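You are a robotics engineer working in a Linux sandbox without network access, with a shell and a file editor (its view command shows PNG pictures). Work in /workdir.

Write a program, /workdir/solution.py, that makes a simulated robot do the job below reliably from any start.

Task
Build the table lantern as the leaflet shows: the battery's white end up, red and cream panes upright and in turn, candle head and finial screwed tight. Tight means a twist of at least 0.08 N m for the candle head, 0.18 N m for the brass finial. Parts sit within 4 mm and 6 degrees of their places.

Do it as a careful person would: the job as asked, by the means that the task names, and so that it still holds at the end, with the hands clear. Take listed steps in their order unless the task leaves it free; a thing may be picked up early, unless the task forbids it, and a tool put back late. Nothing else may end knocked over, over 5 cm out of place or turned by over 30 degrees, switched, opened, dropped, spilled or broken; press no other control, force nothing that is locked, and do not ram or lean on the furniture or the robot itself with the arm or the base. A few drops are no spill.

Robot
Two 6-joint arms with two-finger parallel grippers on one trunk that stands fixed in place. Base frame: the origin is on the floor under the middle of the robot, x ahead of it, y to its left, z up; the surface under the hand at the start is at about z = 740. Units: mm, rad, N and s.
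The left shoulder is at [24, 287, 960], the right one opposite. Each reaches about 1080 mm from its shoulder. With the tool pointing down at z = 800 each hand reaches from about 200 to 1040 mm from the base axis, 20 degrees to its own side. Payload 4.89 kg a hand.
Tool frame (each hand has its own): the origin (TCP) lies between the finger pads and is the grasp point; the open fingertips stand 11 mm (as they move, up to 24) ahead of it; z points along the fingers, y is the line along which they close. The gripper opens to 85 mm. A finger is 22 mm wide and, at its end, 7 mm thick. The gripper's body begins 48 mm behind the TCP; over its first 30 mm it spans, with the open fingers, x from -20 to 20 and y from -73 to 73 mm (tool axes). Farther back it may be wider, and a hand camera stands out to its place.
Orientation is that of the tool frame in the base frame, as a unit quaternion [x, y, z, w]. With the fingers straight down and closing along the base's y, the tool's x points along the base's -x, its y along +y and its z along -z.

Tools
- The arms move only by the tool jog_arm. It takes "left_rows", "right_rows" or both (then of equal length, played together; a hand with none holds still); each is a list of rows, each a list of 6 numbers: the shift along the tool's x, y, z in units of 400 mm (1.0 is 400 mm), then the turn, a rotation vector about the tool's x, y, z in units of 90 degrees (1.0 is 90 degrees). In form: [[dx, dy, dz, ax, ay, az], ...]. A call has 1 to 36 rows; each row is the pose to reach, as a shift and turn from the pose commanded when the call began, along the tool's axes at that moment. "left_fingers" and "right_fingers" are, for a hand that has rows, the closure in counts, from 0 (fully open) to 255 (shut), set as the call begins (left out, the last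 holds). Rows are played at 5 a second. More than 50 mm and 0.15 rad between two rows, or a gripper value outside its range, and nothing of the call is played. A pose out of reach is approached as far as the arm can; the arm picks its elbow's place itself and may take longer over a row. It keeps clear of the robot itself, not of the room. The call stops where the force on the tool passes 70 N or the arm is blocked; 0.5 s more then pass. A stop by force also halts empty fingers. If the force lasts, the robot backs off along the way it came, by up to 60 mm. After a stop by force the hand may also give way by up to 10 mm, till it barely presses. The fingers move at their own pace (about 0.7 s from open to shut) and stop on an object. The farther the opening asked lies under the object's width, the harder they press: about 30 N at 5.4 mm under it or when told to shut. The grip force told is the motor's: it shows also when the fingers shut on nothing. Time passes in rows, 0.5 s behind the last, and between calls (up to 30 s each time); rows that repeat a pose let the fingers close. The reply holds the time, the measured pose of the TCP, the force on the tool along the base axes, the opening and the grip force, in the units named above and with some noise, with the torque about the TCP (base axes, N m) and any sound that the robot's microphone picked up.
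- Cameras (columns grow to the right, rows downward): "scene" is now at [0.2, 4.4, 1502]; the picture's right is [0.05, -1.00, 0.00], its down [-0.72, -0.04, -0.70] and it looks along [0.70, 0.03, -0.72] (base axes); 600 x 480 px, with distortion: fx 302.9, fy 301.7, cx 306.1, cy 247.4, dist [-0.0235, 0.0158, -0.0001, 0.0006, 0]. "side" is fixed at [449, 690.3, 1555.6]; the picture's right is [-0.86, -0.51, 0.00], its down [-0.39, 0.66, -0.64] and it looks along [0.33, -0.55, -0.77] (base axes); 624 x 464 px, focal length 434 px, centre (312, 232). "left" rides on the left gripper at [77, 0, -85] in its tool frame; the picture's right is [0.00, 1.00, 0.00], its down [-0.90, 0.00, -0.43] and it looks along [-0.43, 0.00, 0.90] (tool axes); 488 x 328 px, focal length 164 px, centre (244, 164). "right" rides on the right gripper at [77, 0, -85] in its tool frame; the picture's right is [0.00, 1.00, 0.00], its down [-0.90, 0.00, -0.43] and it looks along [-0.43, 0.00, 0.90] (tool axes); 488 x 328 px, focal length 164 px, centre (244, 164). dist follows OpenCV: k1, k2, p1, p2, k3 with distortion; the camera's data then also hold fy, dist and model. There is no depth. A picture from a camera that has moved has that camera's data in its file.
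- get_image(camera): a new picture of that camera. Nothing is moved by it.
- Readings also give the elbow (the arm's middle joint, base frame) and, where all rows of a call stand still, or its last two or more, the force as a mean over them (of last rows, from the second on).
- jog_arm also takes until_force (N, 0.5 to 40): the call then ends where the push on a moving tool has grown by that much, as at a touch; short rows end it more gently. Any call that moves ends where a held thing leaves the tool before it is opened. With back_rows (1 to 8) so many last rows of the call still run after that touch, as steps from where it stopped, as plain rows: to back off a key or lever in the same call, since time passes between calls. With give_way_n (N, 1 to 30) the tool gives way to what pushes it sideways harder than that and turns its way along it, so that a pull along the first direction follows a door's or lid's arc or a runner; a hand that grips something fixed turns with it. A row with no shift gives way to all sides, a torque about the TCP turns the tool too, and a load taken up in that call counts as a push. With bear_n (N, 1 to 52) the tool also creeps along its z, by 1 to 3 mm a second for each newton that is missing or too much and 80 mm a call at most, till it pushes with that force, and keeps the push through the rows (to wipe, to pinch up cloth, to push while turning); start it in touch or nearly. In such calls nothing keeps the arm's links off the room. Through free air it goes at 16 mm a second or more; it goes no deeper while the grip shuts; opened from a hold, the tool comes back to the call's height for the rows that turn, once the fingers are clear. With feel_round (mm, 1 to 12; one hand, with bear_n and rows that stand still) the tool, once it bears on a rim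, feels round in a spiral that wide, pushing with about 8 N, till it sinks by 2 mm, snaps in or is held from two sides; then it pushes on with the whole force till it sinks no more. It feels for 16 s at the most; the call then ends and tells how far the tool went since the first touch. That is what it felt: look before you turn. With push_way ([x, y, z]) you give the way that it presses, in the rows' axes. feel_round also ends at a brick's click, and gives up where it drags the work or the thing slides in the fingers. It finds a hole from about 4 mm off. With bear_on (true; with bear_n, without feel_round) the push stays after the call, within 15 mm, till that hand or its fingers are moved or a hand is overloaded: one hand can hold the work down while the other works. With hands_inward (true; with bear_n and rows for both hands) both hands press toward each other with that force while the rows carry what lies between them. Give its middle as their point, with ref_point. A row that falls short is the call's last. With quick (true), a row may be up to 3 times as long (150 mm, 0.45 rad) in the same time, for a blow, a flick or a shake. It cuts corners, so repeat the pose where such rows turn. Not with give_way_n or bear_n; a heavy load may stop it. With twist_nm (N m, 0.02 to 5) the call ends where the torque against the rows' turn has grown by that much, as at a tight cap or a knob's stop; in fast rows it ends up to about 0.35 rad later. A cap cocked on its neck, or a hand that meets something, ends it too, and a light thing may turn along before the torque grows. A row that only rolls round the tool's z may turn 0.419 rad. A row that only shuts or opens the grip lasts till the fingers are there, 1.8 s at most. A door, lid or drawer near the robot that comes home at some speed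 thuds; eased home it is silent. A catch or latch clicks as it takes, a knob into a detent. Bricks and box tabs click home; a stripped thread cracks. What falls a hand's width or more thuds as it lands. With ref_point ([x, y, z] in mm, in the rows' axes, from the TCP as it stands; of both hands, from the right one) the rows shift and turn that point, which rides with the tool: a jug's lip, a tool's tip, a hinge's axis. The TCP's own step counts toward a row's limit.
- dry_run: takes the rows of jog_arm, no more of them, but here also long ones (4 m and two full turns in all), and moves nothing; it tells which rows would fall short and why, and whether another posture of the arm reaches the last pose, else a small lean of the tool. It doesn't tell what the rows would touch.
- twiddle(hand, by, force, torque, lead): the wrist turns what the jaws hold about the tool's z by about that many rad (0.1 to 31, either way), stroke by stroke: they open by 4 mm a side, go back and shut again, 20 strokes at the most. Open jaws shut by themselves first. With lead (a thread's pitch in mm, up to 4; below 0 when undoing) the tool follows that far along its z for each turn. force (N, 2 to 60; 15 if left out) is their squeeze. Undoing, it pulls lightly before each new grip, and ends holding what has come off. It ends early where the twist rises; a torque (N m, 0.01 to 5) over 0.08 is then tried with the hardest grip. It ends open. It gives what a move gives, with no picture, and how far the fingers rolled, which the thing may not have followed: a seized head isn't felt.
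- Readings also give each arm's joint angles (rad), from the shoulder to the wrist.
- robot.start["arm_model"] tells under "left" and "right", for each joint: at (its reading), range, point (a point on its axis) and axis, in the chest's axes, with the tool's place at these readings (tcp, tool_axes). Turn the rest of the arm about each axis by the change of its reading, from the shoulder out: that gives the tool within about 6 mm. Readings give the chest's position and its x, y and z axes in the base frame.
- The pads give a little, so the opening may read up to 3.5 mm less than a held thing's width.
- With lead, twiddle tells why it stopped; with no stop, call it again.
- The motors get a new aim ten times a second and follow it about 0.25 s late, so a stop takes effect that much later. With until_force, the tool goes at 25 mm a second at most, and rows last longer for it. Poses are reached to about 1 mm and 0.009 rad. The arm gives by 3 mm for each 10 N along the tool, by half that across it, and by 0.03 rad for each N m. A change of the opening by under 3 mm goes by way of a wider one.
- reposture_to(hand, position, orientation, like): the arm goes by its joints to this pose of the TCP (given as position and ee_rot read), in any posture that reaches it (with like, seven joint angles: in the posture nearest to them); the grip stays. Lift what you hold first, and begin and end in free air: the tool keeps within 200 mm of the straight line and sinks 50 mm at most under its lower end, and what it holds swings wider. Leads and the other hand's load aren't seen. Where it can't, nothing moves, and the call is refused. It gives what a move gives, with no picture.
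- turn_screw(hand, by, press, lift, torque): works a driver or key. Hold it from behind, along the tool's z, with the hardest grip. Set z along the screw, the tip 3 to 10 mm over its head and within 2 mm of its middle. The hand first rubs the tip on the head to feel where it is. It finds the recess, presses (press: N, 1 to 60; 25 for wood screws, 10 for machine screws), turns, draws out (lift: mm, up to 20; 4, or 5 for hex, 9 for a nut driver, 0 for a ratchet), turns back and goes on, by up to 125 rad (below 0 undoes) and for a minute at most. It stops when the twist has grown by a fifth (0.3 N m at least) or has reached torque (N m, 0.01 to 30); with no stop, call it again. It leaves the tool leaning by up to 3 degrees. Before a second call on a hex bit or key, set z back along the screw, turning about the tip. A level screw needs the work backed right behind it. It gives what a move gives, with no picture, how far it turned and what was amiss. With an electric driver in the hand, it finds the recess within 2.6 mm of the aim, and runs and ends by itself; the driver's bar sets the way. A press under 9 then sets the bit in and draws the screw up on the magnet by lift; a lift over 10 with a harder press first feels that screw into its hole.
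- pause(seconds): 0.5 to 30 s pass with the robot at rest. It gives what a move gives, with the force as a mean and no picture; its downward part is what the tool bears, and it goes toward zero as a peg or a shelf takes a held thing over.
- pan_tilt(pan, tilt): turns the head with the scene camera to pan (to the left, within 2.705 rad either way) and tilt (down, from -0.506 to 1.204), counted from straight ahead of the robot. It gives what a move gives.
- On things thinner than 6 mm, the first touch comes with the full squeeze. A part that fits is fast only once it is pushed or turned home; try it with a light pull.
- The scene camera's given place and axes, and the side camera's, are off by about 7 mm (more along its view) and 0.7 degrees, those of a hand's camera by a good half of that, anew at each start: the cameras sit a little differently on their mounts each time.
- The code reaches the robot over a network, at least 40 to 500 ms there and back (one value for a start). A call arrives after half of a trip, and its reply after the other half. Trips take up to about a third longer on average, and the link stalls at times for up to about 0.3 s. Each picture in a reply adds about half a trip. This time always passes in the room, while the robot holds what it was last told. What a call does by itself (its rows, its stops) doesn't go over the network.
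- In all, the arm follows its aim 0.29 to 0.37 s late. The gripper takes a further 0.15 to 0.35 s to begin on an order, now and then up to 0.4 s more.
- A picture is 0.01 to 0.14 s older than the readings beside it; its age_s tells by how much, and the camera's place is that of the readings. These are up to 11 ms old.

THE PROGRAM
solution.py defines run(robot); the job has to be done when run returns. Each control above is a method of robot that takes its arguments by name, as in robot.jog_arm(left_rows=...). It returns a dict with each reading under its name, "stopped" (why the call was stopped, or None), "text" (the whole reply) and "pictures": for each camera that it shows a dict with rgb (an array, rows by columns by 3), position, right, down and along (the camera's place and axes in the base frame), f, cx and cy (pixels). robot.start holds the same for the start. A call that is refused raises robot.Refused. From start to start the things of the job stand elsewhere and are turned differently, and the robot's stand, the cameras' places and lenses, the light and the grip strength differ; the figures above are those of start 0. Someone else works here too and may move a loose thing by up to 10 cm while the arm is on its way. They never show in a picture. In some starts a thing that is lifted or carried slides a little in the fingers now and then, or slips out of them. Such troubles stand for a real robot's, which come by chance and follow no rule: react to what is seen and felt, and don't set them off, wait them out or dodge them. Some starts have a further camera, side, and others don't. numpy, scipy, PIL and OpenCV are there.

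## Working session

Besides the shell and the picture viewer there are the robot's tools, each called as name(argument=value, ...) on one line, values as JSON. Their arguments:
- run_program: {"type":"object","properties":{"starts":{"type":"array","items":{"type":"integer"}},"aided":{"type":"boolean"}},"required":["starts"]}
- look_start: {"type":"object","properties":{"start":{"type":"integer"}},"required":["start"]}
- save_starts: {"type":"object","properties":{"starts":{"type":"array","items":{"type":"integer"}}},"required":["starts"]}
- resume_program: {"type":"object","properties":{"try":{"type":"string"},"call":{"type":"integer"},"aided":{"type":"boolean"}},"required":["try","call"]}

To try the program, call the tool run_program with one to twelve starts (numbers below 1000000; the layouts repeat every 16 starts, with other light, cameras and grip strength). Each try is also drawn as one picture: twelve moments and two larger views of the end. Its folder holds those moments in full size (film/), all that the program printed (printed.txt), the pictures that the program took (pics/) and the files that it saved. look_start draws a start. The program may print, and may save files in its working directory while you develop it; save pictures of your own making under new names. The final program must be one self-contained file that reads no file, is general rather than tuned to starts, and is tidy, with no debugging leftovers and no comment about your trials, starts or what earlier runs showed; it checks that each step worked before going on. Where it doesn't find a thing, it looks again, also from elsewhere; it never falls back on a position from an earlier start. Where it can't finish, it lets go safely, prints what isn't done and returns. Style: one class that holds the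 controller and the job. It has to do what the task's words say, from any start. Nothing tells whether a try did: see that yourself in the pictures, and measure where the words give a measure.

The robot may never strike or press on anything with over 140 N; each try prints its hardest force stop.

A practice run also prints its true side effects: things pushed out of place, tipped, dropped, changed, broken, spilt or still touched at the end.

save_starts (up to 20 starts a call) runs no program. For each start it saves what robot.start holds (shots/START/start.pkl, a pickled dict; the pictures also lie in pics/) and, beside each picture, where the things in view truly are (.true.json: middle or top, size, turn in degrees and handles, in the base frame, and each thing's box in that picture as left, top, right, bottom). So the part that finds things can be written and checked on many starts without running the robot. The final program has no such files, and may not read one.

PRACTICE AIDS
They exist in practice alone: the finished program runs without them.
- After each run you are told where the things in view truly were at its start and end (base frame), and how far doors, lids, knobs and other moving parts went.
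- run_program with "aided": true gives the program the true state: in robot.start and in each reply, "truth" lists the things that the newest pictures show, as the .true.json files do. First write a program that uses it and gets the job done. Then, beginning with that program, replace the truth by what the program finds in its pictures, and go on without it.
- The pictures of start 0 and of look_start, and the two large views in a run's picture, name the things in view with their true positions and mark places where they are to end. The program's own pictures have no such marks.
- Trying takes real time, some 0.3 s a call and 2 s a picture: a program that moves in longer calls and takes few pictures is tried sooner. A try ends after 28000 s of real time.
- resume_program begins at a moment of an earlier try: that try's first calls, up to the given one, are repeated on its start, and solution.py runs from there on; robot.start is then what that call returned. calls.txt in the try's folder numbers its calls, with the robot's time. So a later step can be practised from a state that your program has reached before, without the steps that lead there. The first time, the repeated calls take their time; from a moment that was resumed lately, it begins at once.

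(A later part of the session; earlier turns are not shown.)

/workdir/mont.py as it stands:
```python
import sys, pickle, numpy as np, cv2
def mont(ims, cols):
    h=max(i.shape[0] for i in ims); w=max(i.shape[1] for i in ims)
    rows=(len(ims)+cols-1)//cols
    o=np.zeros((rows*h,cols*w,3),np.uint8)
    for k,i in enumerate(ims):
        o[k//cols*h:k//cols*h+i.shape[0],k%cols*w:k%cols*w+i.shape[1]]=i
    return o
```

View /workdir/v/a.png

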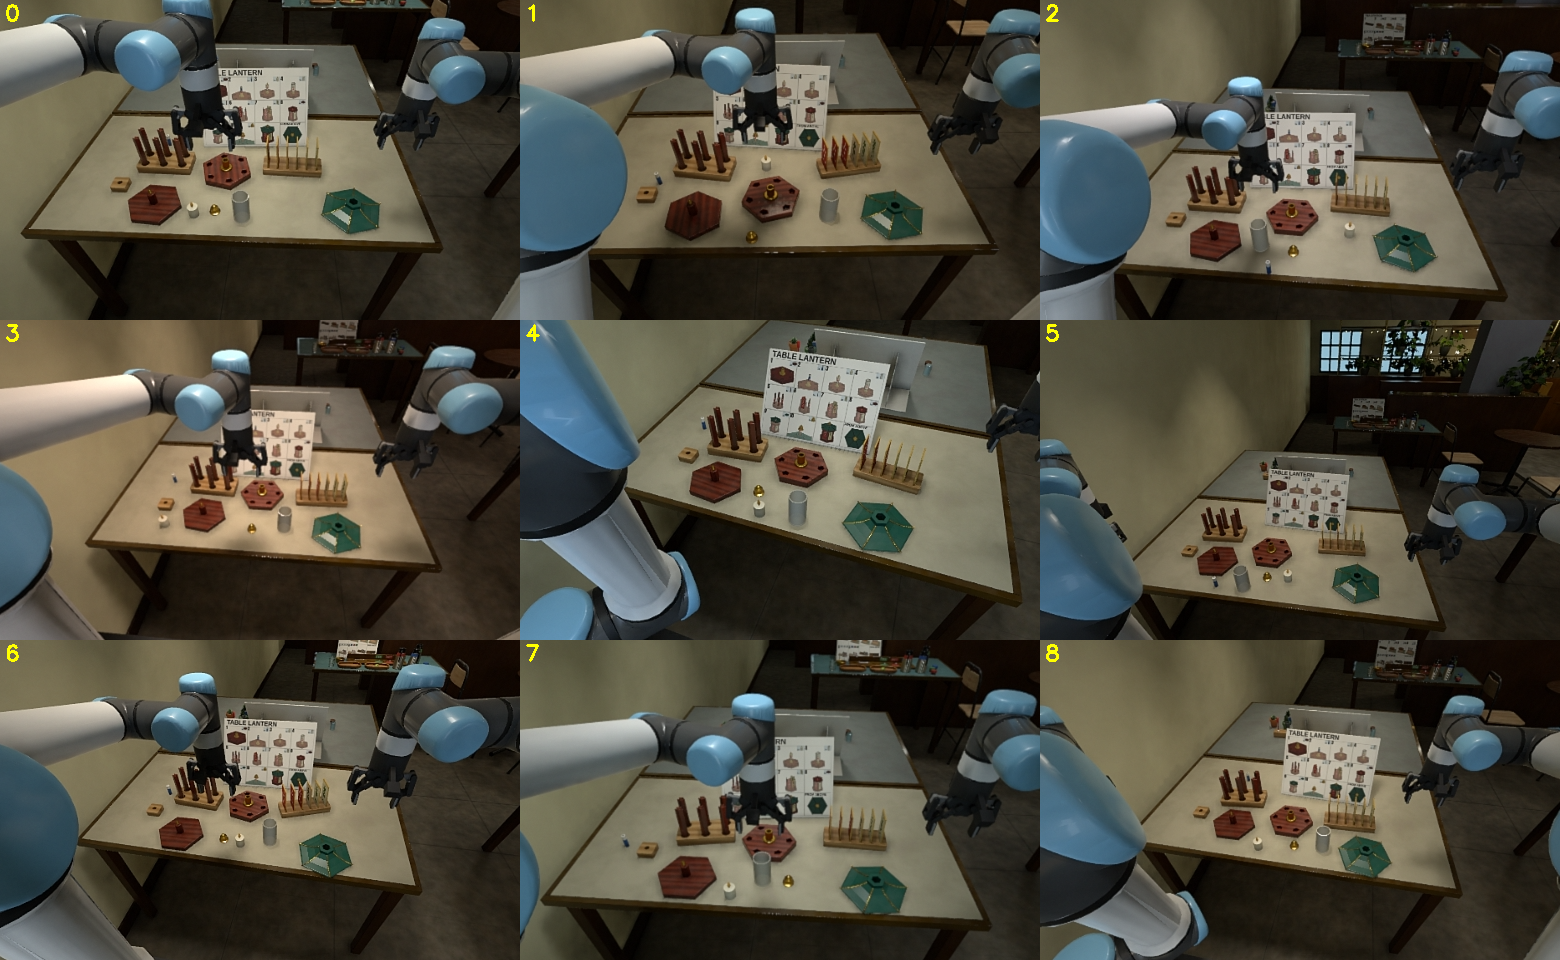

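View /workdir/v/c.png

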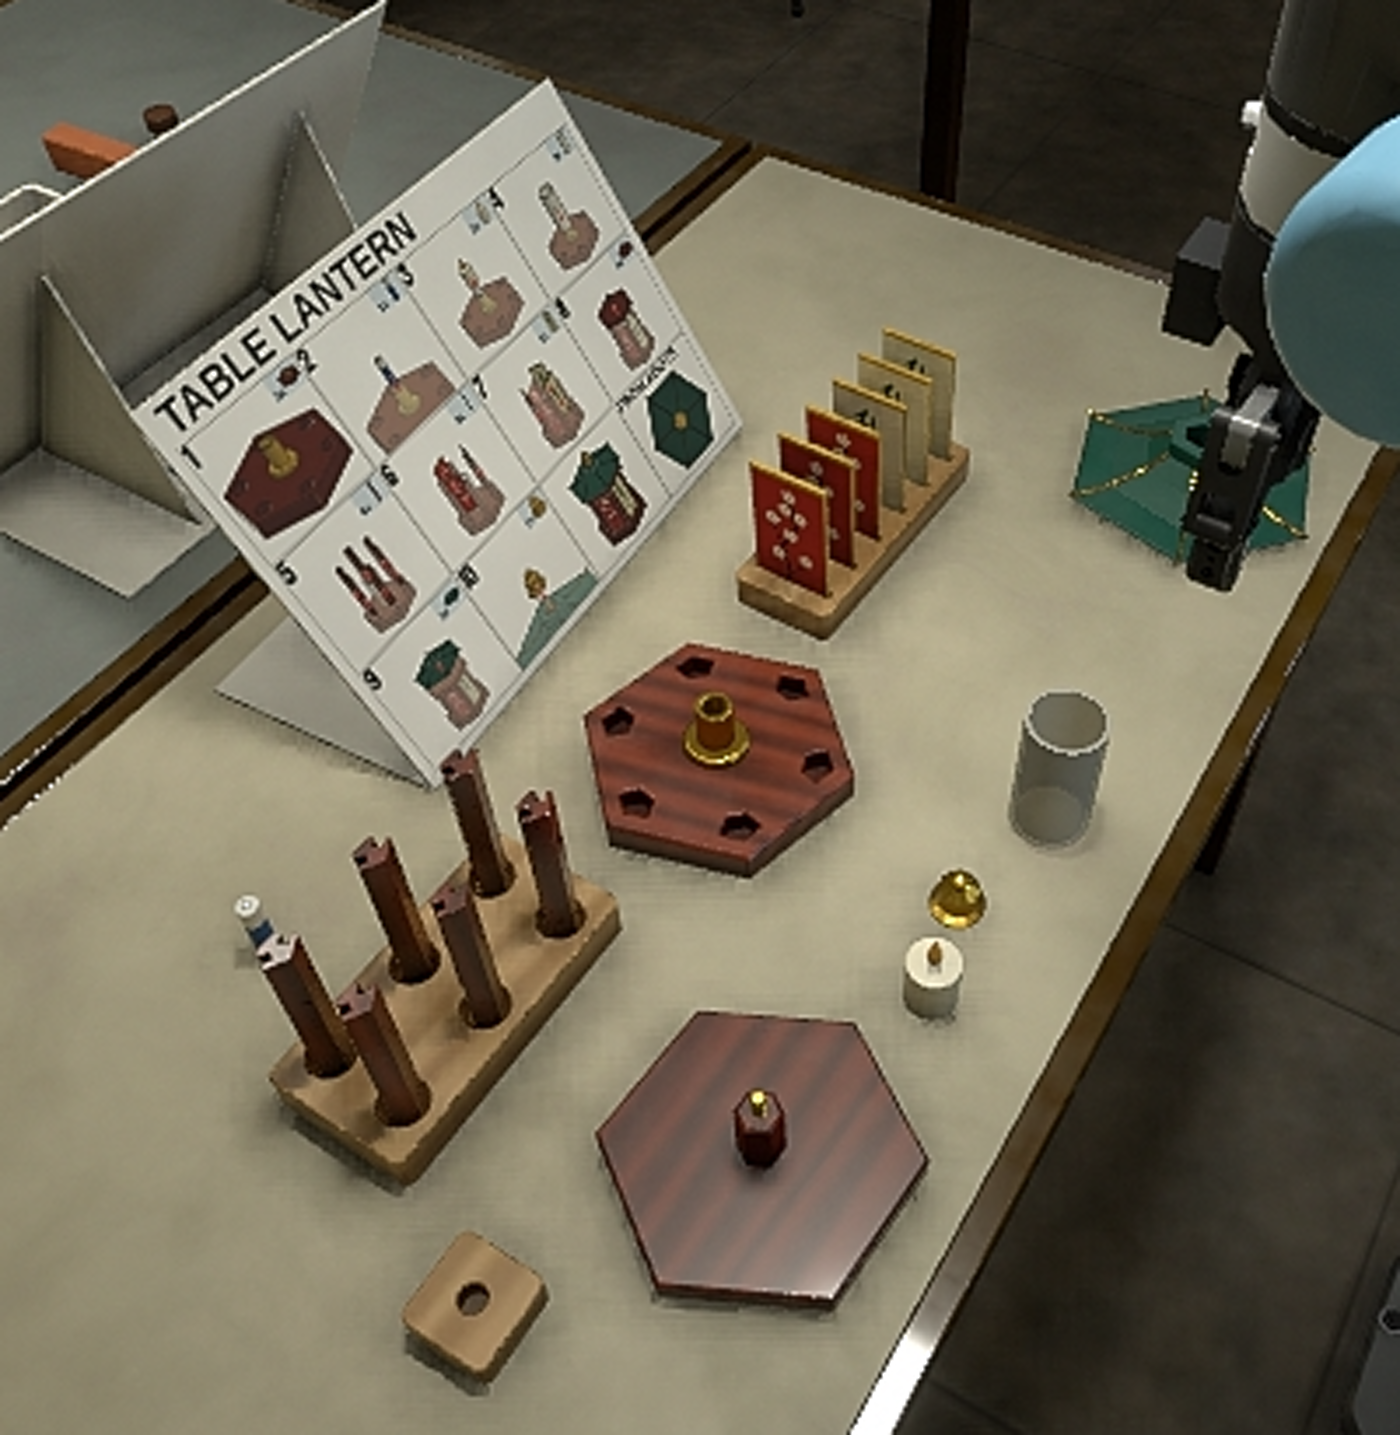

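```bash
cd /workdir; cat > truth.py <<'E'
import json,glob
def load(s):
    seen={}
    for f in sorted(glob.glob(f'shots/{s}/pics/*.true.json')):
        for t in json.load(open(f))['things']:
            seen[(t['name'],tuple(t.get('centre',t.get('top',[]))))]=t
    return sorted(seen.values(),key=lambda t:t['name'])
E
python3 - <<'E'
from truth import load
for s in range(16):
    print('---',s)
    T=load(s)
    for n in sorted(set(t['name'] for t in T)):
        L=[t for t in T if t['name']==n]
        ex={k:v for k,v in L[0].items() if k not in('name','centre','size','yaw','tilt','foot_top_z','box')}
        print(n, L[0]['size'] if s==0 or 'batt' in n else '', L[0]['foot_top_z'] if s==0 or 'batt' in n else '', ' '.join(f"({t['centre'][0]:.0f},{t['centre'][1]:.0f} y{t['yaw']:.0f} t{t['tilt']})" for t in L), ex if ex else '')
E
```

```text
--- 0
blue battery [14.0, 14.0, 49.0] [740.0, 789.0] (986,448 y-65 t0) 
cream lantern pane [60.0, 4.0, 125.0] [746.0, 871.0] (853,-69 y-2 t2) (852,-104 y-2 t2) (851,-139 y-2 t2) 
frosted chimney [53.0, 53.0, 100.0] [740.0, 840.0] (614,111 y4 t0) 
lantern base [190.0, 165.0, 65.0] [740.0, 805.0] (824,188 y15 t0) 
lantern crown [186.0, 161.0, 78.0] [740.0, 818.0] (652,408 y-94 t0) 
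lantern post [19.0, 26.0, 142.0] [746.0, 888.0] (831,492 y179 t0) (829,422 y179 t0) (827,352 y179 t0) (885,491 y179 t0) (883,421 y179 t0) (881,351 y179 t0) 
red lantern pane [60.0, 4.0, 125.0] [746.0, 871.0] (857,36 y-2 t2) (856,1 y-2 t2) (855,-34 y-2 t2) 
--- 1
blue battery [14.0, 14.0, 49.0] [740.0, 789.0] (749,432 y3 t0) 
cream lantern pane   (818,-233 y10 t2) (824,-267 y10 t2) (830,-302 y10 t2) 
frosted chimney   (598,-125 y60 t0) 
lantern base   (664,50 y105 t0) 
lantern crown   (603,286 y-177 t0) 
lantern post   (796,359 y172 t0) (786,290 y172 t0) (775,220 y172 t0) (849,351 y172 t0) (839,282 y172 t0) (829,212 y172 t0) 
red lantern pane   (800,-130 y10 t2) (806,-164 y10 t2) (812,-199 y10 t2) 
--- 2
blue battery [14.0, 14.0, 49.0] [740.0, 789.0] (596,182 y72 t0) 
cream lantern pane   (918,-117 y-3 t2) (917,-152 y-3 t2) (915,-186 y-3 t2) 
frosted chimney   (699,228 y-69 t0) 
lantern base   (836,143 y-92 t0) 
lantern crown   (706,383 y-99 t0) 
lantern post   (870,507 y179 t0) (869,437 y179 t0) (868,367 y179 t0) (924,506 y179 t0) (923,436 y179 t0) (922,366 y179 t0) 
red lantern pane   (924,-12 y-3 t2) (922,-47 y-3 t2) (920,-82 y-3 t2) 
--- 3
blue battery [14.0, 14.0, 49.0] [740.0, 789.0] (845,522 y139 t0) 
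cream lantern pane   (776,-166 y1 t2) (776,-201 y1 t2) (777,-236 y1 t2) 
frosted chimney   (607,1 y162 t0) 
lantern base   (776,104 y90 t0) 
lantern crown   (644,329 y-98 t0) 
lantern post   (791,394 y178 t0) (788,324 y178 t0) (785,254 y178 t0) (845,392 y178 t0) (842,322 y178 t0) (839,252 y178 t0) 
red lantern pane   (774,-61 y1 t2) (774,-96 y1 t2) (775,-131 y1 t2) 
--- 4
blue battery [14.0, 14.0, 49.0] [740.0, 789.0] (913,692 y148 t0) 
cream lantern pane   (859,-37 y-5 t2) (856,-72 y-5 t2) (852,-107 y-5 t2) 
frosted chimney   (591,203 y166 t0) 
lantern base   (807,262 y-90 t0) 
lantern crown   (651,502 y-96 t0) 
lantern post   (798,574 y-175 t0) (805,505 y-175 t0) (811,435 y-175 t0) (852,579 y-175 t0) (858,510 y-175 t0) (865,440 y-175 t0) 
red lantern pane   (869,67 y-5 t2) (866,32 y-5 t2) (862,-2 y-5 t2) 
--- 5
blue battery [14.0, 14.0, 49.0] [740.0, 789.0] (577,452 y58 t0) 
cream lantern pane   (860,-53 y3 t2) (862,-88 y3 t2) (864,-123 y3 t2) 
frosted chimney   (586,341 y43 t0) 
lantern base   (782,278 y-91 t0) 
lantern crown   (701,504 y-86 t0) 
lantern post   (847,612 y-176 t0) (852,542 y-176 t0) (856,473 y-176 t0) (901,616 y-176 t0) (906,546 y-176 t0) (910,476 y-176 t0) 
red lantern pane   (855,52 y3 t2) (857,17 y3 t2) (859,-18 y3 t2) 
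--- 6
blue battery [14.0, 14.0, 49.0] [740.0, 789.0] (865,646 y111 t0) 
cream lantern pane   (866,5 y21 t2) (878,-27 y21 t2) (891,-60 y21 t2) 
frosted chimney   (653,135 y-112 t0) 
lantern base   (829,259 y-102 t0) 
lantern crown   (627,489 y-89 t0) 
lantern post   (818,562 y175 t0) (813,493 y175 t0) (807,423 y175 t0) (872,558 y175 t0) (867,488 y175 t0) (861,419 y175 t0) 
red lantern pane   (828,103 y21 t2) (841,71 y21 t2) (853,38 y21 t2) 
--- 7
blue battery [14.0, 14.0, 49.0] [740.0, 789.0] (762,592 y-9 t0) 
cream lantern pane   (841,-211 y-2 t2) (840,-246 y-2 t2) (839,-281 y-2 t2) 
frosted chimney   (642,105 y-32 t0) 
lantern base   (803,101 y-90 t0) 
lantern crown   (633,340 y-90 t0) 
lantern post   (797,391 y-171 t0) (809,322 y-171 t0) (820,253 y-171 t0) (851,400 y-171 t0) (862,331 y-171 t0) (874,262 y-171 t0) 
red lantern pane   (845,-106 y-2 t2) (844,-141 y-2 t2) (843,-176 y-2 t2) 
--- 8
blue battery [14.0, 14.0, 49.0] [740.0, 789.0] (1021,486 y55 t0) 
cream lantern pane   (792,-60 y2 t2) (793,-95 y2 t2) (794,-130 y2 t2) 
frosted chimney   (637,50 y-101 t0) 
lantern base   (754,200 y-91 t0) 
lantern crown   (695,436 y-89 t0) 
lantern post   (827,516 y-174 t0) (834,446 y-174 t0) (841,377 y-174 t0) (881,521 y-174 t0) (888,452 y-174 t0) (895,382 y-174 t0) 
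red lantern pane   (788,45 y2 t2) (789,10 y2 t2) (790,-25 y2 t2) 
--- 9
blue battery [14.0, 14.0, 49.0] [740.0, 789.0] (758,464 y142 t0) 
cream lantern pane   (871,-99 y2 t2) (872,-134 y2 t2) (873,-169 y2 t2) 
frosted chimney   (596,217 y108 t0) 
lantern base   (810,191 y-62 t0) 
lantern crown   (639,454 y84 t0) 
lantern post   (846,522 y173 t0) (838,452 y173 t0) (830,383 y173 t0) (900,516 y173 t0) (892,446 y173 t0) (884,377 y173 t0) 
red lantern pane   (868,6 y2 t2) (869,-29 y2 t2) (870,-64 y2 t2) 
--- 10
blue battery [14.0, 14.0, 49.0] [740.0, 789.0] (780,495 y7 t0) 
cream lantern pane   (805,-201 y2 t2) (806,-236 y2 t2) (807,-271 y2 t2) 
frosted chimney   (557,-65 y-109 t0) 
lantern base   (766,60 y172 t0) 
lantern crown   (593,301 y-11 t0) 
lantern post   (744,357 y-171 t0) (755,288 y-171 t0) (765,219 y-171 t0) (797,365 y-171 t0) (808,296 y-171 t0) (819,227 y-171 t0) 
red lantern pane   (802,-96 y2 t2) (803,-131 y2 t2) (804,-166 y2 t2) 
--- 11
blue battery [14.0, 14.0, 49.0] [740.0, 789.0] (731,525 y29 t0) 
cream lantern pane   (926,-246 y-3 t2) (924,-281 y-3 t2) (922,-316 y-3 t2) 
frosted chimney   (694,-100 y36 t0) 
lantern base   (871,56 y-168 t0) 
lantern crown   (724,297 y-89 t0) 
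lantern post   (891,420 y166 t0) (873,352 y166 t0) (856,284 y166 t0) (943,406 y166 t0) (926,339 y166 t0) (908,271 y166 t0) 
red lantern pane   (931,-141 y-3 t2) (929,-176 y-3 t2) (927,-211 y-3 t2) 
--- 12
blue battery [14.0, 14.0, 49.0] [740.0, 789.0] (832,378 y-76 t0) 
cream lantern pane   (809,-68 y17 t2) (820,-102 y17 t2) (830,-135 y17 t2) 
frosted chimney   (621,163 y-70 t0) 
lantern base   (774,234 y3 t0) 
lantern crown   (598,465 y-88 t0) 
lantern post   (769,618 y-179 t0) (769,548 y-179 t0) (770,478 y-179 t0) (823,619 y-179 t0) (823,549 y-179 t0) (824,479 y-179 t0) 
red lantern pane   (779,32 y17 t2) (789,-1 y17 t2) (799,-35 y17 t2) 
--- 13
blue battery [14.0, 14.0, 49.0] [740.0, 789.0] (968,458 y-47 t0) 
cream lantern pane   (859,-143 y-16 t2) (850,-177 y-16 t2) (840,-211 y-16 t2) 
frosted chimney   (626,87 y2 t0) 
lantern base   (790,136 y158 t0) 
lantern crown   (677,403 y-79 t0) 
lantern post   (834,437 y-178 t0) (837,368 y-178 t0) (840,298 y-178 t0) (888,440 y-178 t0) (891,370 y-178 t0) (894,300 y-178 t0) 
red lantern pane   (888,-42 y-16 t2) (878,-76 y-16 t2) (869,-110 y-16 t2) 
--- 14
blue battery [14.0, 14.0, 49.0] [740.0, 789.0] (677,555 y98 t0) 
cream lantern pane   (915,-198 y-12 t2) (907,-232 y-12 t2) (900,-267 y-12 t2) 
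frosted chimney   (632,155 y-96 t0) 
lantern base   (840,105 y176 t0) 
lantern crown   (728,363 y179 t0) 
lantern post   (887,417 y-177 t0) (890,348 y-177 t0) (894,278 y-177 t0) (941,420 y-177 t0) (944,350 y-177 t0) (948,280 y-177 t0) 
red lantern pane   (936,-96 y-12 t2) (929,-130 y-12 t2) (922,-164 y-12 t2) 
--- 15
blue battery [14.0, 14.0, 49.0] [740.0, 789.0] (634,534 y-97 t0) 
cream lantern pane   (801,-47 y4 t2) (804,-82 y4 t2) (806,-117 y4 t2) 
frosted chimney   (618,68 y-68 t0) 
lantern base   (771,184 y-177 t0) 
lantern crown   (665,382 y-174 t0) 
lantern post   (815,508 y-175 t0) (821,439 y-175 t0) (826,369 y-175 t0) (869,513 y-175 t0) (875,443 y-175 t0) (880,373 y-175 t0) 
red lantern pane   (794,58 y4 t2) (796,23 y4 t2) (799,-12 y4 t2) 
```

View /workdir/v/b.png

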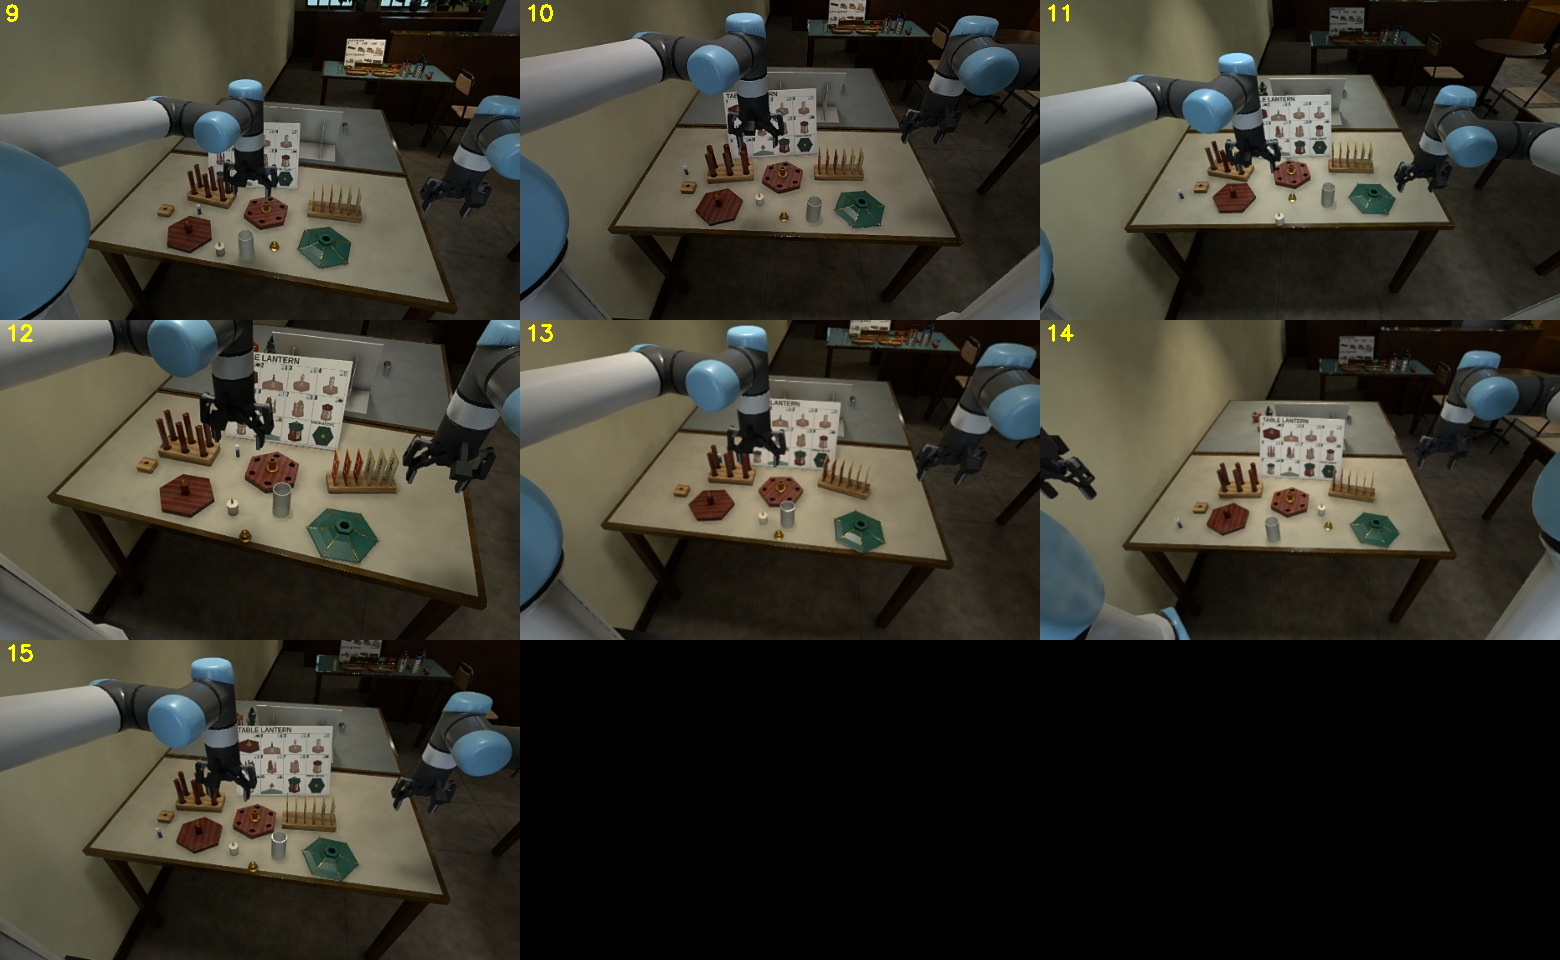

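```bash
cd /workdir; cat > lib0.py <<'E'
import numpy as np, pickle, json
from scipy.spatial.transform import Rotation as Rot
DOWN = np.array([[-1., 0, 0], [0, 1, 0], [0, 0, -1]])
def Rz(a):
    return Rot.from_rotvec([0, 0, np.radians(a)]).as_matrix()
def Ry(a):
    return Rot.from_rotvec([0, np.radians(a), 0]).as_matrix()
def down(yaw, pitch=0):
    return Rz(yaw) @ Ry(pitch) @ DOWN
class X:
    def __init__(s, robot):
        s.r = robot; s.last = robot.start; s.shots = []
    def pose(s, h):
        return np.array(s.last[h + '_position'], float), Rot.from_quat(s.last[h + '_ee_rot']).as_matrix()
    def call(s, name, **kw):
        s.last = getattr(s.r, name)(**kw)
        if s.last.get('stopped'): print('STOP', name, s.last['stopped'])
        return s.last
    def move(s, h, p=None, R=None, fingers=None, step=40, hold=0, **kw):
        p0, R0 = s.pose(h)
        p = p0 if p is None else np.array(p, float)
        R = R0 if R is None else R
        d = R0.T @ (p - p0); w = Rot.from_matrix(R0.T @ R).as_rotvec()
        n = int(max(1, np.ceil(np.linalg.norm(d) / step), np.ceil(np.linalg.norm(w) / 0.14)))
        rows = [list(d * k / n / 400) + list(w * k / n / (np.pi / 2)) for k in range(1, n + 1)]
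        rows += [rows[-1]] * hold
        a = {h + '_rows': [[float(v) for v in r] for r in rows]}
        if fingers is not None: a[h + '_fingers'] = int(fingers)
        return s.call('jog_arm', **a, **kw)
    def go(s, h, p=None, R=None, **kw):
        s.move(h, p, R, **kw)
    def shot(s, cam, tag=''):
        r = s.r.get_image(camera=cam)
        pic = r['pictures'][cam]
        d = dict(pic); d['tag'] = tag; d['cam'] = cam
        for k in ('left_position','left_ee_rot','right_position','right_ee_rot','left_grip_width','right_grip_width'):
            d[k] = r.get(k, s.last.get(k))
        d['truth'] = r.get('truth')
        s.shots.append(d)
        return r
    def save(s):
        pickle.dump(s.shots, open('shots.pkl', 'wb'))
    def camlook(s, h, target, dist, yaw, pitch=0):
        """tool pose with the camera's axis through target"""
        R = down(yaw, pitch)
        c = np.array(target) - R @ np.array([-0.431, 0, 0.9023]) * dist
        return c - R @ np.array([77, 0, -85.]), R
E
cat lib0.py > solution.py; cat >> solution.py <<'E'
def run(robot):
    x = X(robot)
    L='left'
    r=x.move(L,[560,153,1088],down(0)); print(r['text']); print(r.keys(), list(r['pictures']))
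    r=x.shot(L,'first'); print(r['text']); print(r.keys()); print(r.get('truth'))
    def look(h,t,d,yaw,pitch,tag):
        p,R=x.camlook(h,t,d,yaw,pitch)
        p0,_=x.pose(h)
        x.move(h,[p0[0],p0[1],max(p0[2],980)])
        x.move(h,[p[0],p[1],max(p[2],980)],R)
        x.move(h,p,R,hold=1)
        r=x.shot(h,tag)
        print(tag,p.round(1),x.pose(h)[0],Rot.from_matrix(R.T@x.pose(h)[1]).as_rotvec().round(4),x.last['time_s'],x.last[h+'_joint angles'])
        print([ (t['name'],t.get('centre'),t.get('size'),t.get('yaw')) for t in r['truth']['things'] if 'post' not in t['name'] and 'pane' not in t['name']] if isinstance(r.get('truth'),dict) else [ (t['name'],t.get('centre'),t.get('size'),t.get('yaw')) for t in r['truth'] if 'post' not in t['name'] and 'pane' not in t['name']])
    look(L,[824,188,765],175,0,0,'base')
    look(L,[824,188,765],150,0,25,'base_top')
    look(L,[829,422,888],135,0,0,'posts')
    look(L,[829,422,888],110,0,25,'posts_top')
    look(L,[652,408,780],170,0,0,'crown')
    look(L,[630,230,760],150,0,0,'small')
    look(L,[630,230,760],170,0,-35,'small_side')
    look(L,[990,188,900],200,0,-35,'leaflet')
    look(L,[760,530,750],170,0,0,'block')
    x.move(L,[650,450,1050],down(0))
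    R='right'
    look(R,[855,-50,870],140,0,0,'panes')
    look(R,[855,-50,840],170,70,-20,'panes_side')
    look(R,[620,-210,780],170,0,0,'roof')
    look(R,[620,-210,770],190,0,-40,'roof_side')
    x.save()
E
```

```text
(no output)
```

run_program(starts=[0], aided=true)

```text
start 0: the program ran to its end; ended at 96 s after 55 calls; force stops 0; side effects: none; picture: runs/003_start0/film.png
truly, at the start (base frame, mm): lantern base middle [824.0, 188.0, 772.0], turned 15.0 degrees; lantern post middle [831.0, 492.0, 817.0], turned 179.0 degrees; red lantern pane middle [857.0, 36.0, 808.0], turned -2.0 degrees; lantern post middle [829.0, 422.0, 817.0], turned 179.0 degrees; cream lantern pane middle [853.0, -69.0, 808.0], turned -2.0 degrees; lantern post middle [827.0, 352.0, 817.0], turned 179.0 degrees; red lantern pane middle [856.0, 1.0, 808.0], turned -2.0 degrees; lantern post middle [885.0, 491.0, 817.0], turned 179.0 degrees; cream lantern pane middle [852.0, -104.0, 808.0], turned -2.0 degrees; lantern post middle [883.0, 421.0, 817.0], turned 179.0 degrees; red lantern pane middle [855.0, -34.0, 808.0], turned -2.0 degrees; lantern post middle [881.0, 351.0, 817.0], turned 179.0 degrees; cream lantern pane middle [851.0, -139.0, 808.0], turned -2.0 degrees; blue battery middle [986.0, 448.0, 764.0], turned -65.0 degrees; frosted chimney middle [614.0, 111.0, 790.0], turned 4.0 degrees; lantern crown middle [652.0, 408.0, 779.0], turned -94.0 degrees
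truly, at the end (base frame, mm): lantern base middle [824.0, 188.0, 772.0], turned 15.0 degrees; lantern post middle [831.0, 492.0, 817.0], turned 179.0 degrees; red lantern pane middle [857.0, 36.0, 808.0], turned -2.0 degrees; lantern post middle [829.0, 422.0, 817.0], turned 179.0 degrees; cream lantern pane middle [853.0, -69.0, 808.0], turned -2.0 degrees; lantern post middle [827.0, 352.0, 817.0], turned 179.0 degrees; red lantern pane middle [856.0, 1.0, 808.0], turned -2.0 degrees; lantern post middle [885.0, 491.0, 817.0], turned 179.0 degrees; cream lantern pane middle [852.0, -104.0, 808.0], turned -2.0 degrees; lantern post middle [883.0, 421.0, 817.0], turned 179.0 degrees; red lantern pane middle [855.0, -34.0, 808.0], turned -2.0 degrees; lantern post middle [881.0, 351.0, 817.0], turned 179.0 degrees; cream lantern pane middle [851.0, -139.0, 808.0], turned -2.0 degrees; blue battery middle [986.0, 448.0, 764.0], turned -65.0 degrees; frosted chimney middle [614.0, 111.0, 790.0], turned 4.0 degrees; lantern crown middle [652.0, 408.0, 779.0], turned -94.0 degrees
ern crown', [652.0, 408.0, 779.0], [186.0, 161.0, 78.0], -94.0)]
leaflet [927.7 188.  972.9] [927.  187.5 972.3] [-0.0044 -0.0048 -0.0007] 55.4 [0.134, 0.801, 0.0, 1.143, 2.555, 1.653, 0.11]
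[('lantern base', [824.0, 188.0, 772.0], [190.0, 165.0, 65.0], 15.0), ('blue battery', [986.0, 448.0, 764.0], [14.0, 14.0, 49.0], -65.0), ('frosted chimney', [614.0, 111.0, 790.0], [53.0, 53.0, 100.0], 4.0), ('lantern crown', [652.0, 408.0, 779.0], [186.0, 161.0, 78.0], -94.0)]
block [763.7 530.  818.4] [761.9 530.1 816.8] [-0.002  0.006 -0.006] 63.2 [-0.344, 0.709, 0.0, 1.468, 2.173, 1.574, -0.339]
[('lantern base', [824.0, 188.0, 772.0], [190.0, 165.0, 65.0], 15.0), ('blue battery', [986.0, 448.0, 764.0], [14.0, 14.0, 49.0], -65.0), ('frosted chimney', [614.0, 111.0, 790.0], [53.0, 53.0, 100.0], 4.0), ('lantern crown', [652.0, 408.0, 779.0], [186.0, 161.0, 78.0], -94.0)]
panes [871.7 -50.  911.3] [870.3 -48.8 911.2] [0.    0.002 0.   ] 72.7 [0.279, 1.162, 0.0, 0.346, 1.506, 1.571, 0.279]
[('lantern base', [824.0, 188.0, 772.0], [190.0, 165.0, 65.0], 15.0), ('blue battery', [986.0, 448.0, 764.0], [14.0, 14.0, 49.0], -65.0), ('frosted chimney', [614.0, 111.0, 790.0], [53.0, 53.0, 100.0], 4.0), ('lantern crown', [652.0, 408.0, 779.0], [186.0, 161.0, 78.0], -94.0)]
panes_side [848.2 -68.7 905.5] [846.9 -71.4 903.7] [-0.0004  0.0028  0.0002] 79.9 [0.176, 0.866, 0.0, 1.019, 2.063, 1.274, -1.019]
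[('lantern base', [824.0, 188.0, 772.0], [190.0, 165.0, 65.0], 15.0), ('blue battery', [986.0, 448.0, 764.0], [14.0, 14.0, 49.0], -65.0), ('frosted chimney', [614.0, 111.0, 790.0], [53.0, 53.0, 100.0], 4.0), ('lantern crown', [652.0, 408.0, 779.0], [186.0, 161.0, 78.0], -94.0)]
roof [ 623.7 -210.   848.4] [ 623.1 -210.8  848.8] [ 0.004 -0.002 -0.002] 87.6 [0.133, 0.45, 0.0, 1.817, 2.269, 1.576, 0.131]
[('lantern base', [824.0, 188.0, 772.0], [190.0, 165.0, 65.0], 15.0), ('blue battery', [986.0, 448.0, 764.0], [14.0, 14.0, 49.0], -65.0), ('frosted chimney', [614.0, 111.0, 790.0], [53.0, 53.0, 100.0], 4.0), ('lantern crown', [652.0, 408.0, 779.0], [186.0, 161.0, 78.0], -94.0)]
roof_side [ 560.7 -210.   833.1] [ 559.1 -210.1  835.6] [-0.0026  0.0002 -0.0012] 94.6 [0.208, 0.487, 0.0, 2.388, 3.564, 1.702, 0.159]
[('lantern base', [824.0, 188.0, 772.0], [190.0, 165.0, 65.0], 15.0), ('blue battery', [986.0, 448.0, 764.0], [14.0, 14.0, 49.0], -65.0), ('frosted chimney', [614.0, 111.0, 790.0], [53.0, 53.0, 100.0], 4.0), ('lantern crown', [652.0, 408.0, 779.0], [186.0, 161.0, 78.0], -94.0)]
```

```bash
cd /workdir; ls runs/003_start0 runs/003_start0/pics | head -30; head -c 3500 runs/003_start0/printed.txt; echo; head -20 runs/003_start0/calls.txt | cut -c1-200; grep -v '^\[(' runs/003_start0/printed.txt | tail -14 | cut -c1-200
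cat > show.py <<'E'
import sys,pickle,cv2,numpy as np
from mont import mont
S=pickle.load(open(sys.argv[1]+'/shots.pkl','rb'))
sc=float(sys.argv[2]); cols=int(sys.argv[3]); tags=sys.argv[4:]
ims=[]
for i,s in enumerate(S):
    if not tags or s['tag'] in tags or str(i) in tags:
        im=cv2.resize(np.ascontiguousarray(np.array(s['rgb'],np.uint8)[:,:,::-1]),None,fx=sc,fy=sc,interpolation=cv2.INTER_CUBIC)
        cv2.putText(im,f"{i} {s['tag']}",(5,20),0,0.6,(0,255,255),1)
        ims.append(im)
cv2.imwrite('v/a.png',mont(ims,cols))
E
python3 show.py runs/003_start0 2 2 base base_top posts posts_top crown small
```

```text
runs/003_start0:
calls.txt
film
film.png
pics
printed.txt
shots.pkl
solution.py

runs/003_start0/pics:
000_left.json
000_left.png
000_right.json
000_right.png
000_scene.json
000_scene.png
000_side.json
000_side.png
002_left.json
002_left.png
007_left.json
007_left.png
012_left.json
012_left.png
017_left.json
017_left.png
022_left.json
022_left.png
027_left.json
027_left.png
time_s: 1.1
left_position: [560.0, 154.4, 1088.0]
left_ee_rot: [0.0, 1.0, 0.0, -0.001]
left_wrist_force: [0.6, -0.1, -0.3]
left_moment: [0.0, -0.01, -0.02]
left_grip_width: 85.2
left_gripper_force: 0.1
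left_joint angles: [0.25, 0.147, 0.0, 1.553, 1.698, 1.571, 0.25]
left_elbow: [114.8, 399.7, 1377.8]
right_position: [651.3, -316.3, 1017.3]
right_ee_rot: [0.0, 1.0, 0.0, 0.0]
right_wrist_force: [-0.8, 0.3, -0.7]
right_moment: [-0.01, 0.04, -0.02]
right_grip_width: 85.3
right_gripper_force: 0.0
right_joint angles: [-0.052, 0.26, 0.0, 1.597, 1.859, 1.571, -0.052]
right_elbow: [168.2, -417.9, 1372.0]
left joints allow a turn about the tool's z of: [3.316, -2.793]
chest position: [-0.1, -0.1, 960.0]
chest axes: [[1.0, 0.0, 0.0], [0.0, 1.0, 0.0], [0.0, 0.0, 1.0]]
head pan, tilt: [0.051, 0.801]
dict_keys(['stopped', 'text', 'time_s', 'left_position', 'left_ee_rot', 'left_wrist_force', 'left_moment', 'left_grip_width', 'left_gripper_force', 'left_joint angles', 'left_elbow', 'right_position', 'right_ee_rot', 'right_wrist_force', 'right_moment', 'right_grip_width', 'right_gripper_force', 'right_joint angles', 'right_elbow', "left joints allow a turn about the tool's z of", 'chest position', 'chest axes', 'head pan, tilt', 'truth', 'pictures']) []
taken
dict_keys(['stopped', 'text', 'taken', 'truth', 'pictures'])
[{'name': 'lantern base', 'centre': [824.0, 188.0, 772.0], 'size': [190.0, 165.0, 65.0], 'yaw': 15.0, 'tilt': 0, 'foot_top_z': [740.0, 805.0]}, {'name': 'lantern post', 'centre': [831.0, 492.0, 817.0], 'size': [19.0, 26.0, 142.0], 'yaw': 179.0, 'tilt': 0, 'foot_top_z': [746.0, 888.0]}, {'name': 'red lantern pane', 'centre': [857.0, 36.0, 808.0], 'size': [60.0, 4.0, 125.0], 'yaw': -2.0, 'tilt': 2, 'foot_top_z': [746.0, 871.0]}, {'name': 'lantern post', 'centre': [829.0, 422.0, 817.0], 'size': [19.0, 26.0, 142.0], 'yaw': 179.0, 'tilt': 0, 'foot_top_z': [746.0, 888.0]}, {'name': 'cream lantern pane', 'centre': [853.0, -69.0, 808.0], 'size': [60.0, 4.0, 125.0], 'yaw': -2.0,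 'tilt': 2, 'foot_top_z': [746.0, 871.0]}, {'name': 'lantern post', 'centre': [827.0, 352.0, 817.0], 'size': [19.0, 26.0, 142.0], 'yaw': 179.0, 'tilt': 0, 'foot_top_z': [746.0, 888.0]}, {'name': 'red lantern pane', 'centre': [856.0, 1.0, 808.0], 'size': [60.0, 4.0, 125.0], 'yaw': -2.0, 'tilt': 2, 'foot_top_z': [746.0, 871.0]}, {'name': 'lantern post', 'centre': [885.0, 491.0, 817.0], 'size': [19.0, 26.0, 142.0], 'yaw': 179.0, 'tilt': 0, 'foot_top_z': [746.0, 888.0]}, {'name': 'cream lantern pane', 'centre': [852.0, -104.0, 808.0], 'size': [60.0, 4.0, 125.0], 'yaw': -2.0, 'tilt': 2, 'foot_top_z': [746.0, 871.0]}, {'name': 'lantern post', 'centre': [883.0, 421.0, 817.0], 'size': [19.0, 26.0, 142.0], 'yaw': 179.0, 'tilt': 0, 'foot_top_z': [746.0, 888.0]}, {'name': 'red lantern pane', 'centre': [855.0, -34.0, 808.0], 'size': [60.0, 4.0, 125.0], 'yaw': -2.0, 'tilt': 2, 'foot_top_z': [746.0, 871.0]}, {'name': 'lantern post', 'centre': [881.0, 351.0, 817.0], 'size': [19.0, 26.0, 142.0], 'yaw': 179.0, 'tilt': 0, 'foot_top_z': [746.0, 888.0]}, {'name': 'cream lantern pane', 'centre': [851.0, -139.0, 808.0], 'size': [60.0, 4.0, 125.0], 'yaw': -2.0, 'tilt': 2, 'foot_top_z': [746.0, 871.0]}, {'name': 'blue battery', 'centre': [986.0, 448.0, 764.0], 'size': [14.0, 14.0, 49.0], 'yaw': -65.0, 'tilt': 0, 'foot_top_z': [740.0, 789.0]}, {'name': 'frosted chimney', 'centre': [614.0, 111.0, 790.0], 'size': [53.0, 53.0, 100.0], 'yaw': 4.0, 'tilt': 0, 'foot_top_z': [740.0, 840.0]}, {'name': 'lan
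1 1.1 s jog_arm
2 1.7 s get_image
3 3.2 s jog_arm
4 6.0 s jog_arm
5 8.1 s jog_arm
6 8.6 s get_image
7 10.7 s jog_arm
8 12.5 s jog_arm
9 14.1 s jog_arm
10 14.7 s get_image
11 16.3 s jog_arm
12 18.8 s jog_arm
13 20.5 s jog_arm
14 20.9 s get_image
15 22.7 s jog_arm
16 24.8 s jog_arm
17 26.3 s jog_arm
18 26.9 s get_image
19 28.5 s jog_arm
20 31.1 s jog_arm
[{'name': 'lantern base', 'centre': [824.0, 188.0, 772.0], 'size': [190.0, 165.0, 65.0], 'yaw': 15.0, 'tilt': 0, 'foot_top_z': [740.0, 805.0]}, {'name': 'lantern post', 'centre': [831.0, 492.0, 817.0]
base [825.6 188.  837.9] [825.6 186.9 836. ] [0. 0. 0.] 8.1 [0.127, 0.881, 0.0, 1.089, 1.97, 1.571, 0.127]
base_top [856.5 188.  805.4] [846.8 187.7 934.5] [ 0.0035 -0.1432  0.0028] 14.1 [0.112, 1.223, 0.0, 0.115, 1.049, 1.534, 0.105]
posts [847.8 422.  924.8] [845.4 420.6 923.7] [-0.002 -0.006  0.   ] 20.5 [-0.171, 0.764, 0.0, 1.068, 1.838, 1.573, -0.173]
posts_top [861.8 422.  888.4] [856.4 421.2 927.4] [ 0.002  -0.0541  0.0004] 26.3 [-0.154, 1.258, 0.0, 0.056, 0.937, 1.627, -0.143]
crown [655.7 408.  848.4] [653.8 406.3 850. ] [ 0.006  0.006 -0.002] 33.2 [-0.206, 0.438, 0.0, 1.833, 2.264, 1.566, -0.206]
small [642.4 230.  810.3] [642.3 229.  809.6] [-0.002 -0.002  0.008] 40.5 [0.098, 0.536, 0.0, 1.808, 2.346, 1.573, 0.089]
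small_side [593.8 230.  818.2] [593.5 232.5 816.5] [-0.0006  0.0015 -0.0019] 48.0 [0.131, 0.515, 0.0, 2.304, 3.423, 1.646, 0.11]
leaflet [927.7 188.  972.9] [927.  187.5 972.3] [-0.0044 -0.0048 -0.0007] 55.4 [0.134, 0.801, 0.0, 1.143, 2.555, 1.653, 0.11]
block [763.7 530.  818.4] [761.9 530.1 816.8] [-0.002  0.006 -0.006] 63.2 [-0.344, 0.709, 0.0, 1.468, 2.173, 1.574, -0.339]
panes [871.7 -50.  911.3] [870.3 -48.8 911.2] [0.    0.002 0.   ] 72.7 [0.279, 1.162, 0.0, 0.346, 1.506, 1.571, 0.279]
panes_side [848.2 -68.7 905.5] [846.9 -71.4 903.7] [-0.0004  0.0028  0.0002] 79.9 [0.176, 0.866, 0.0, 1.019, 2.063, 1.274, -1.019]
roof [ 623.7 -210.   848.4] [ 623.1 -210.8  848.8] [ 0.004 -0.002 -0.002] 87.6 [0.133, 0.45, 0.0, 1.817, 2.269, 1.576, 0.131]
roof_side [ 560.7 -210.   833.1] [ 559.1 -210.1  835.6] [-0.0026  0.0002 -0.0012] 94.6 [0.208, 0.487, 0.0, 2.388, 3.564, 1.702, 0.159]
```

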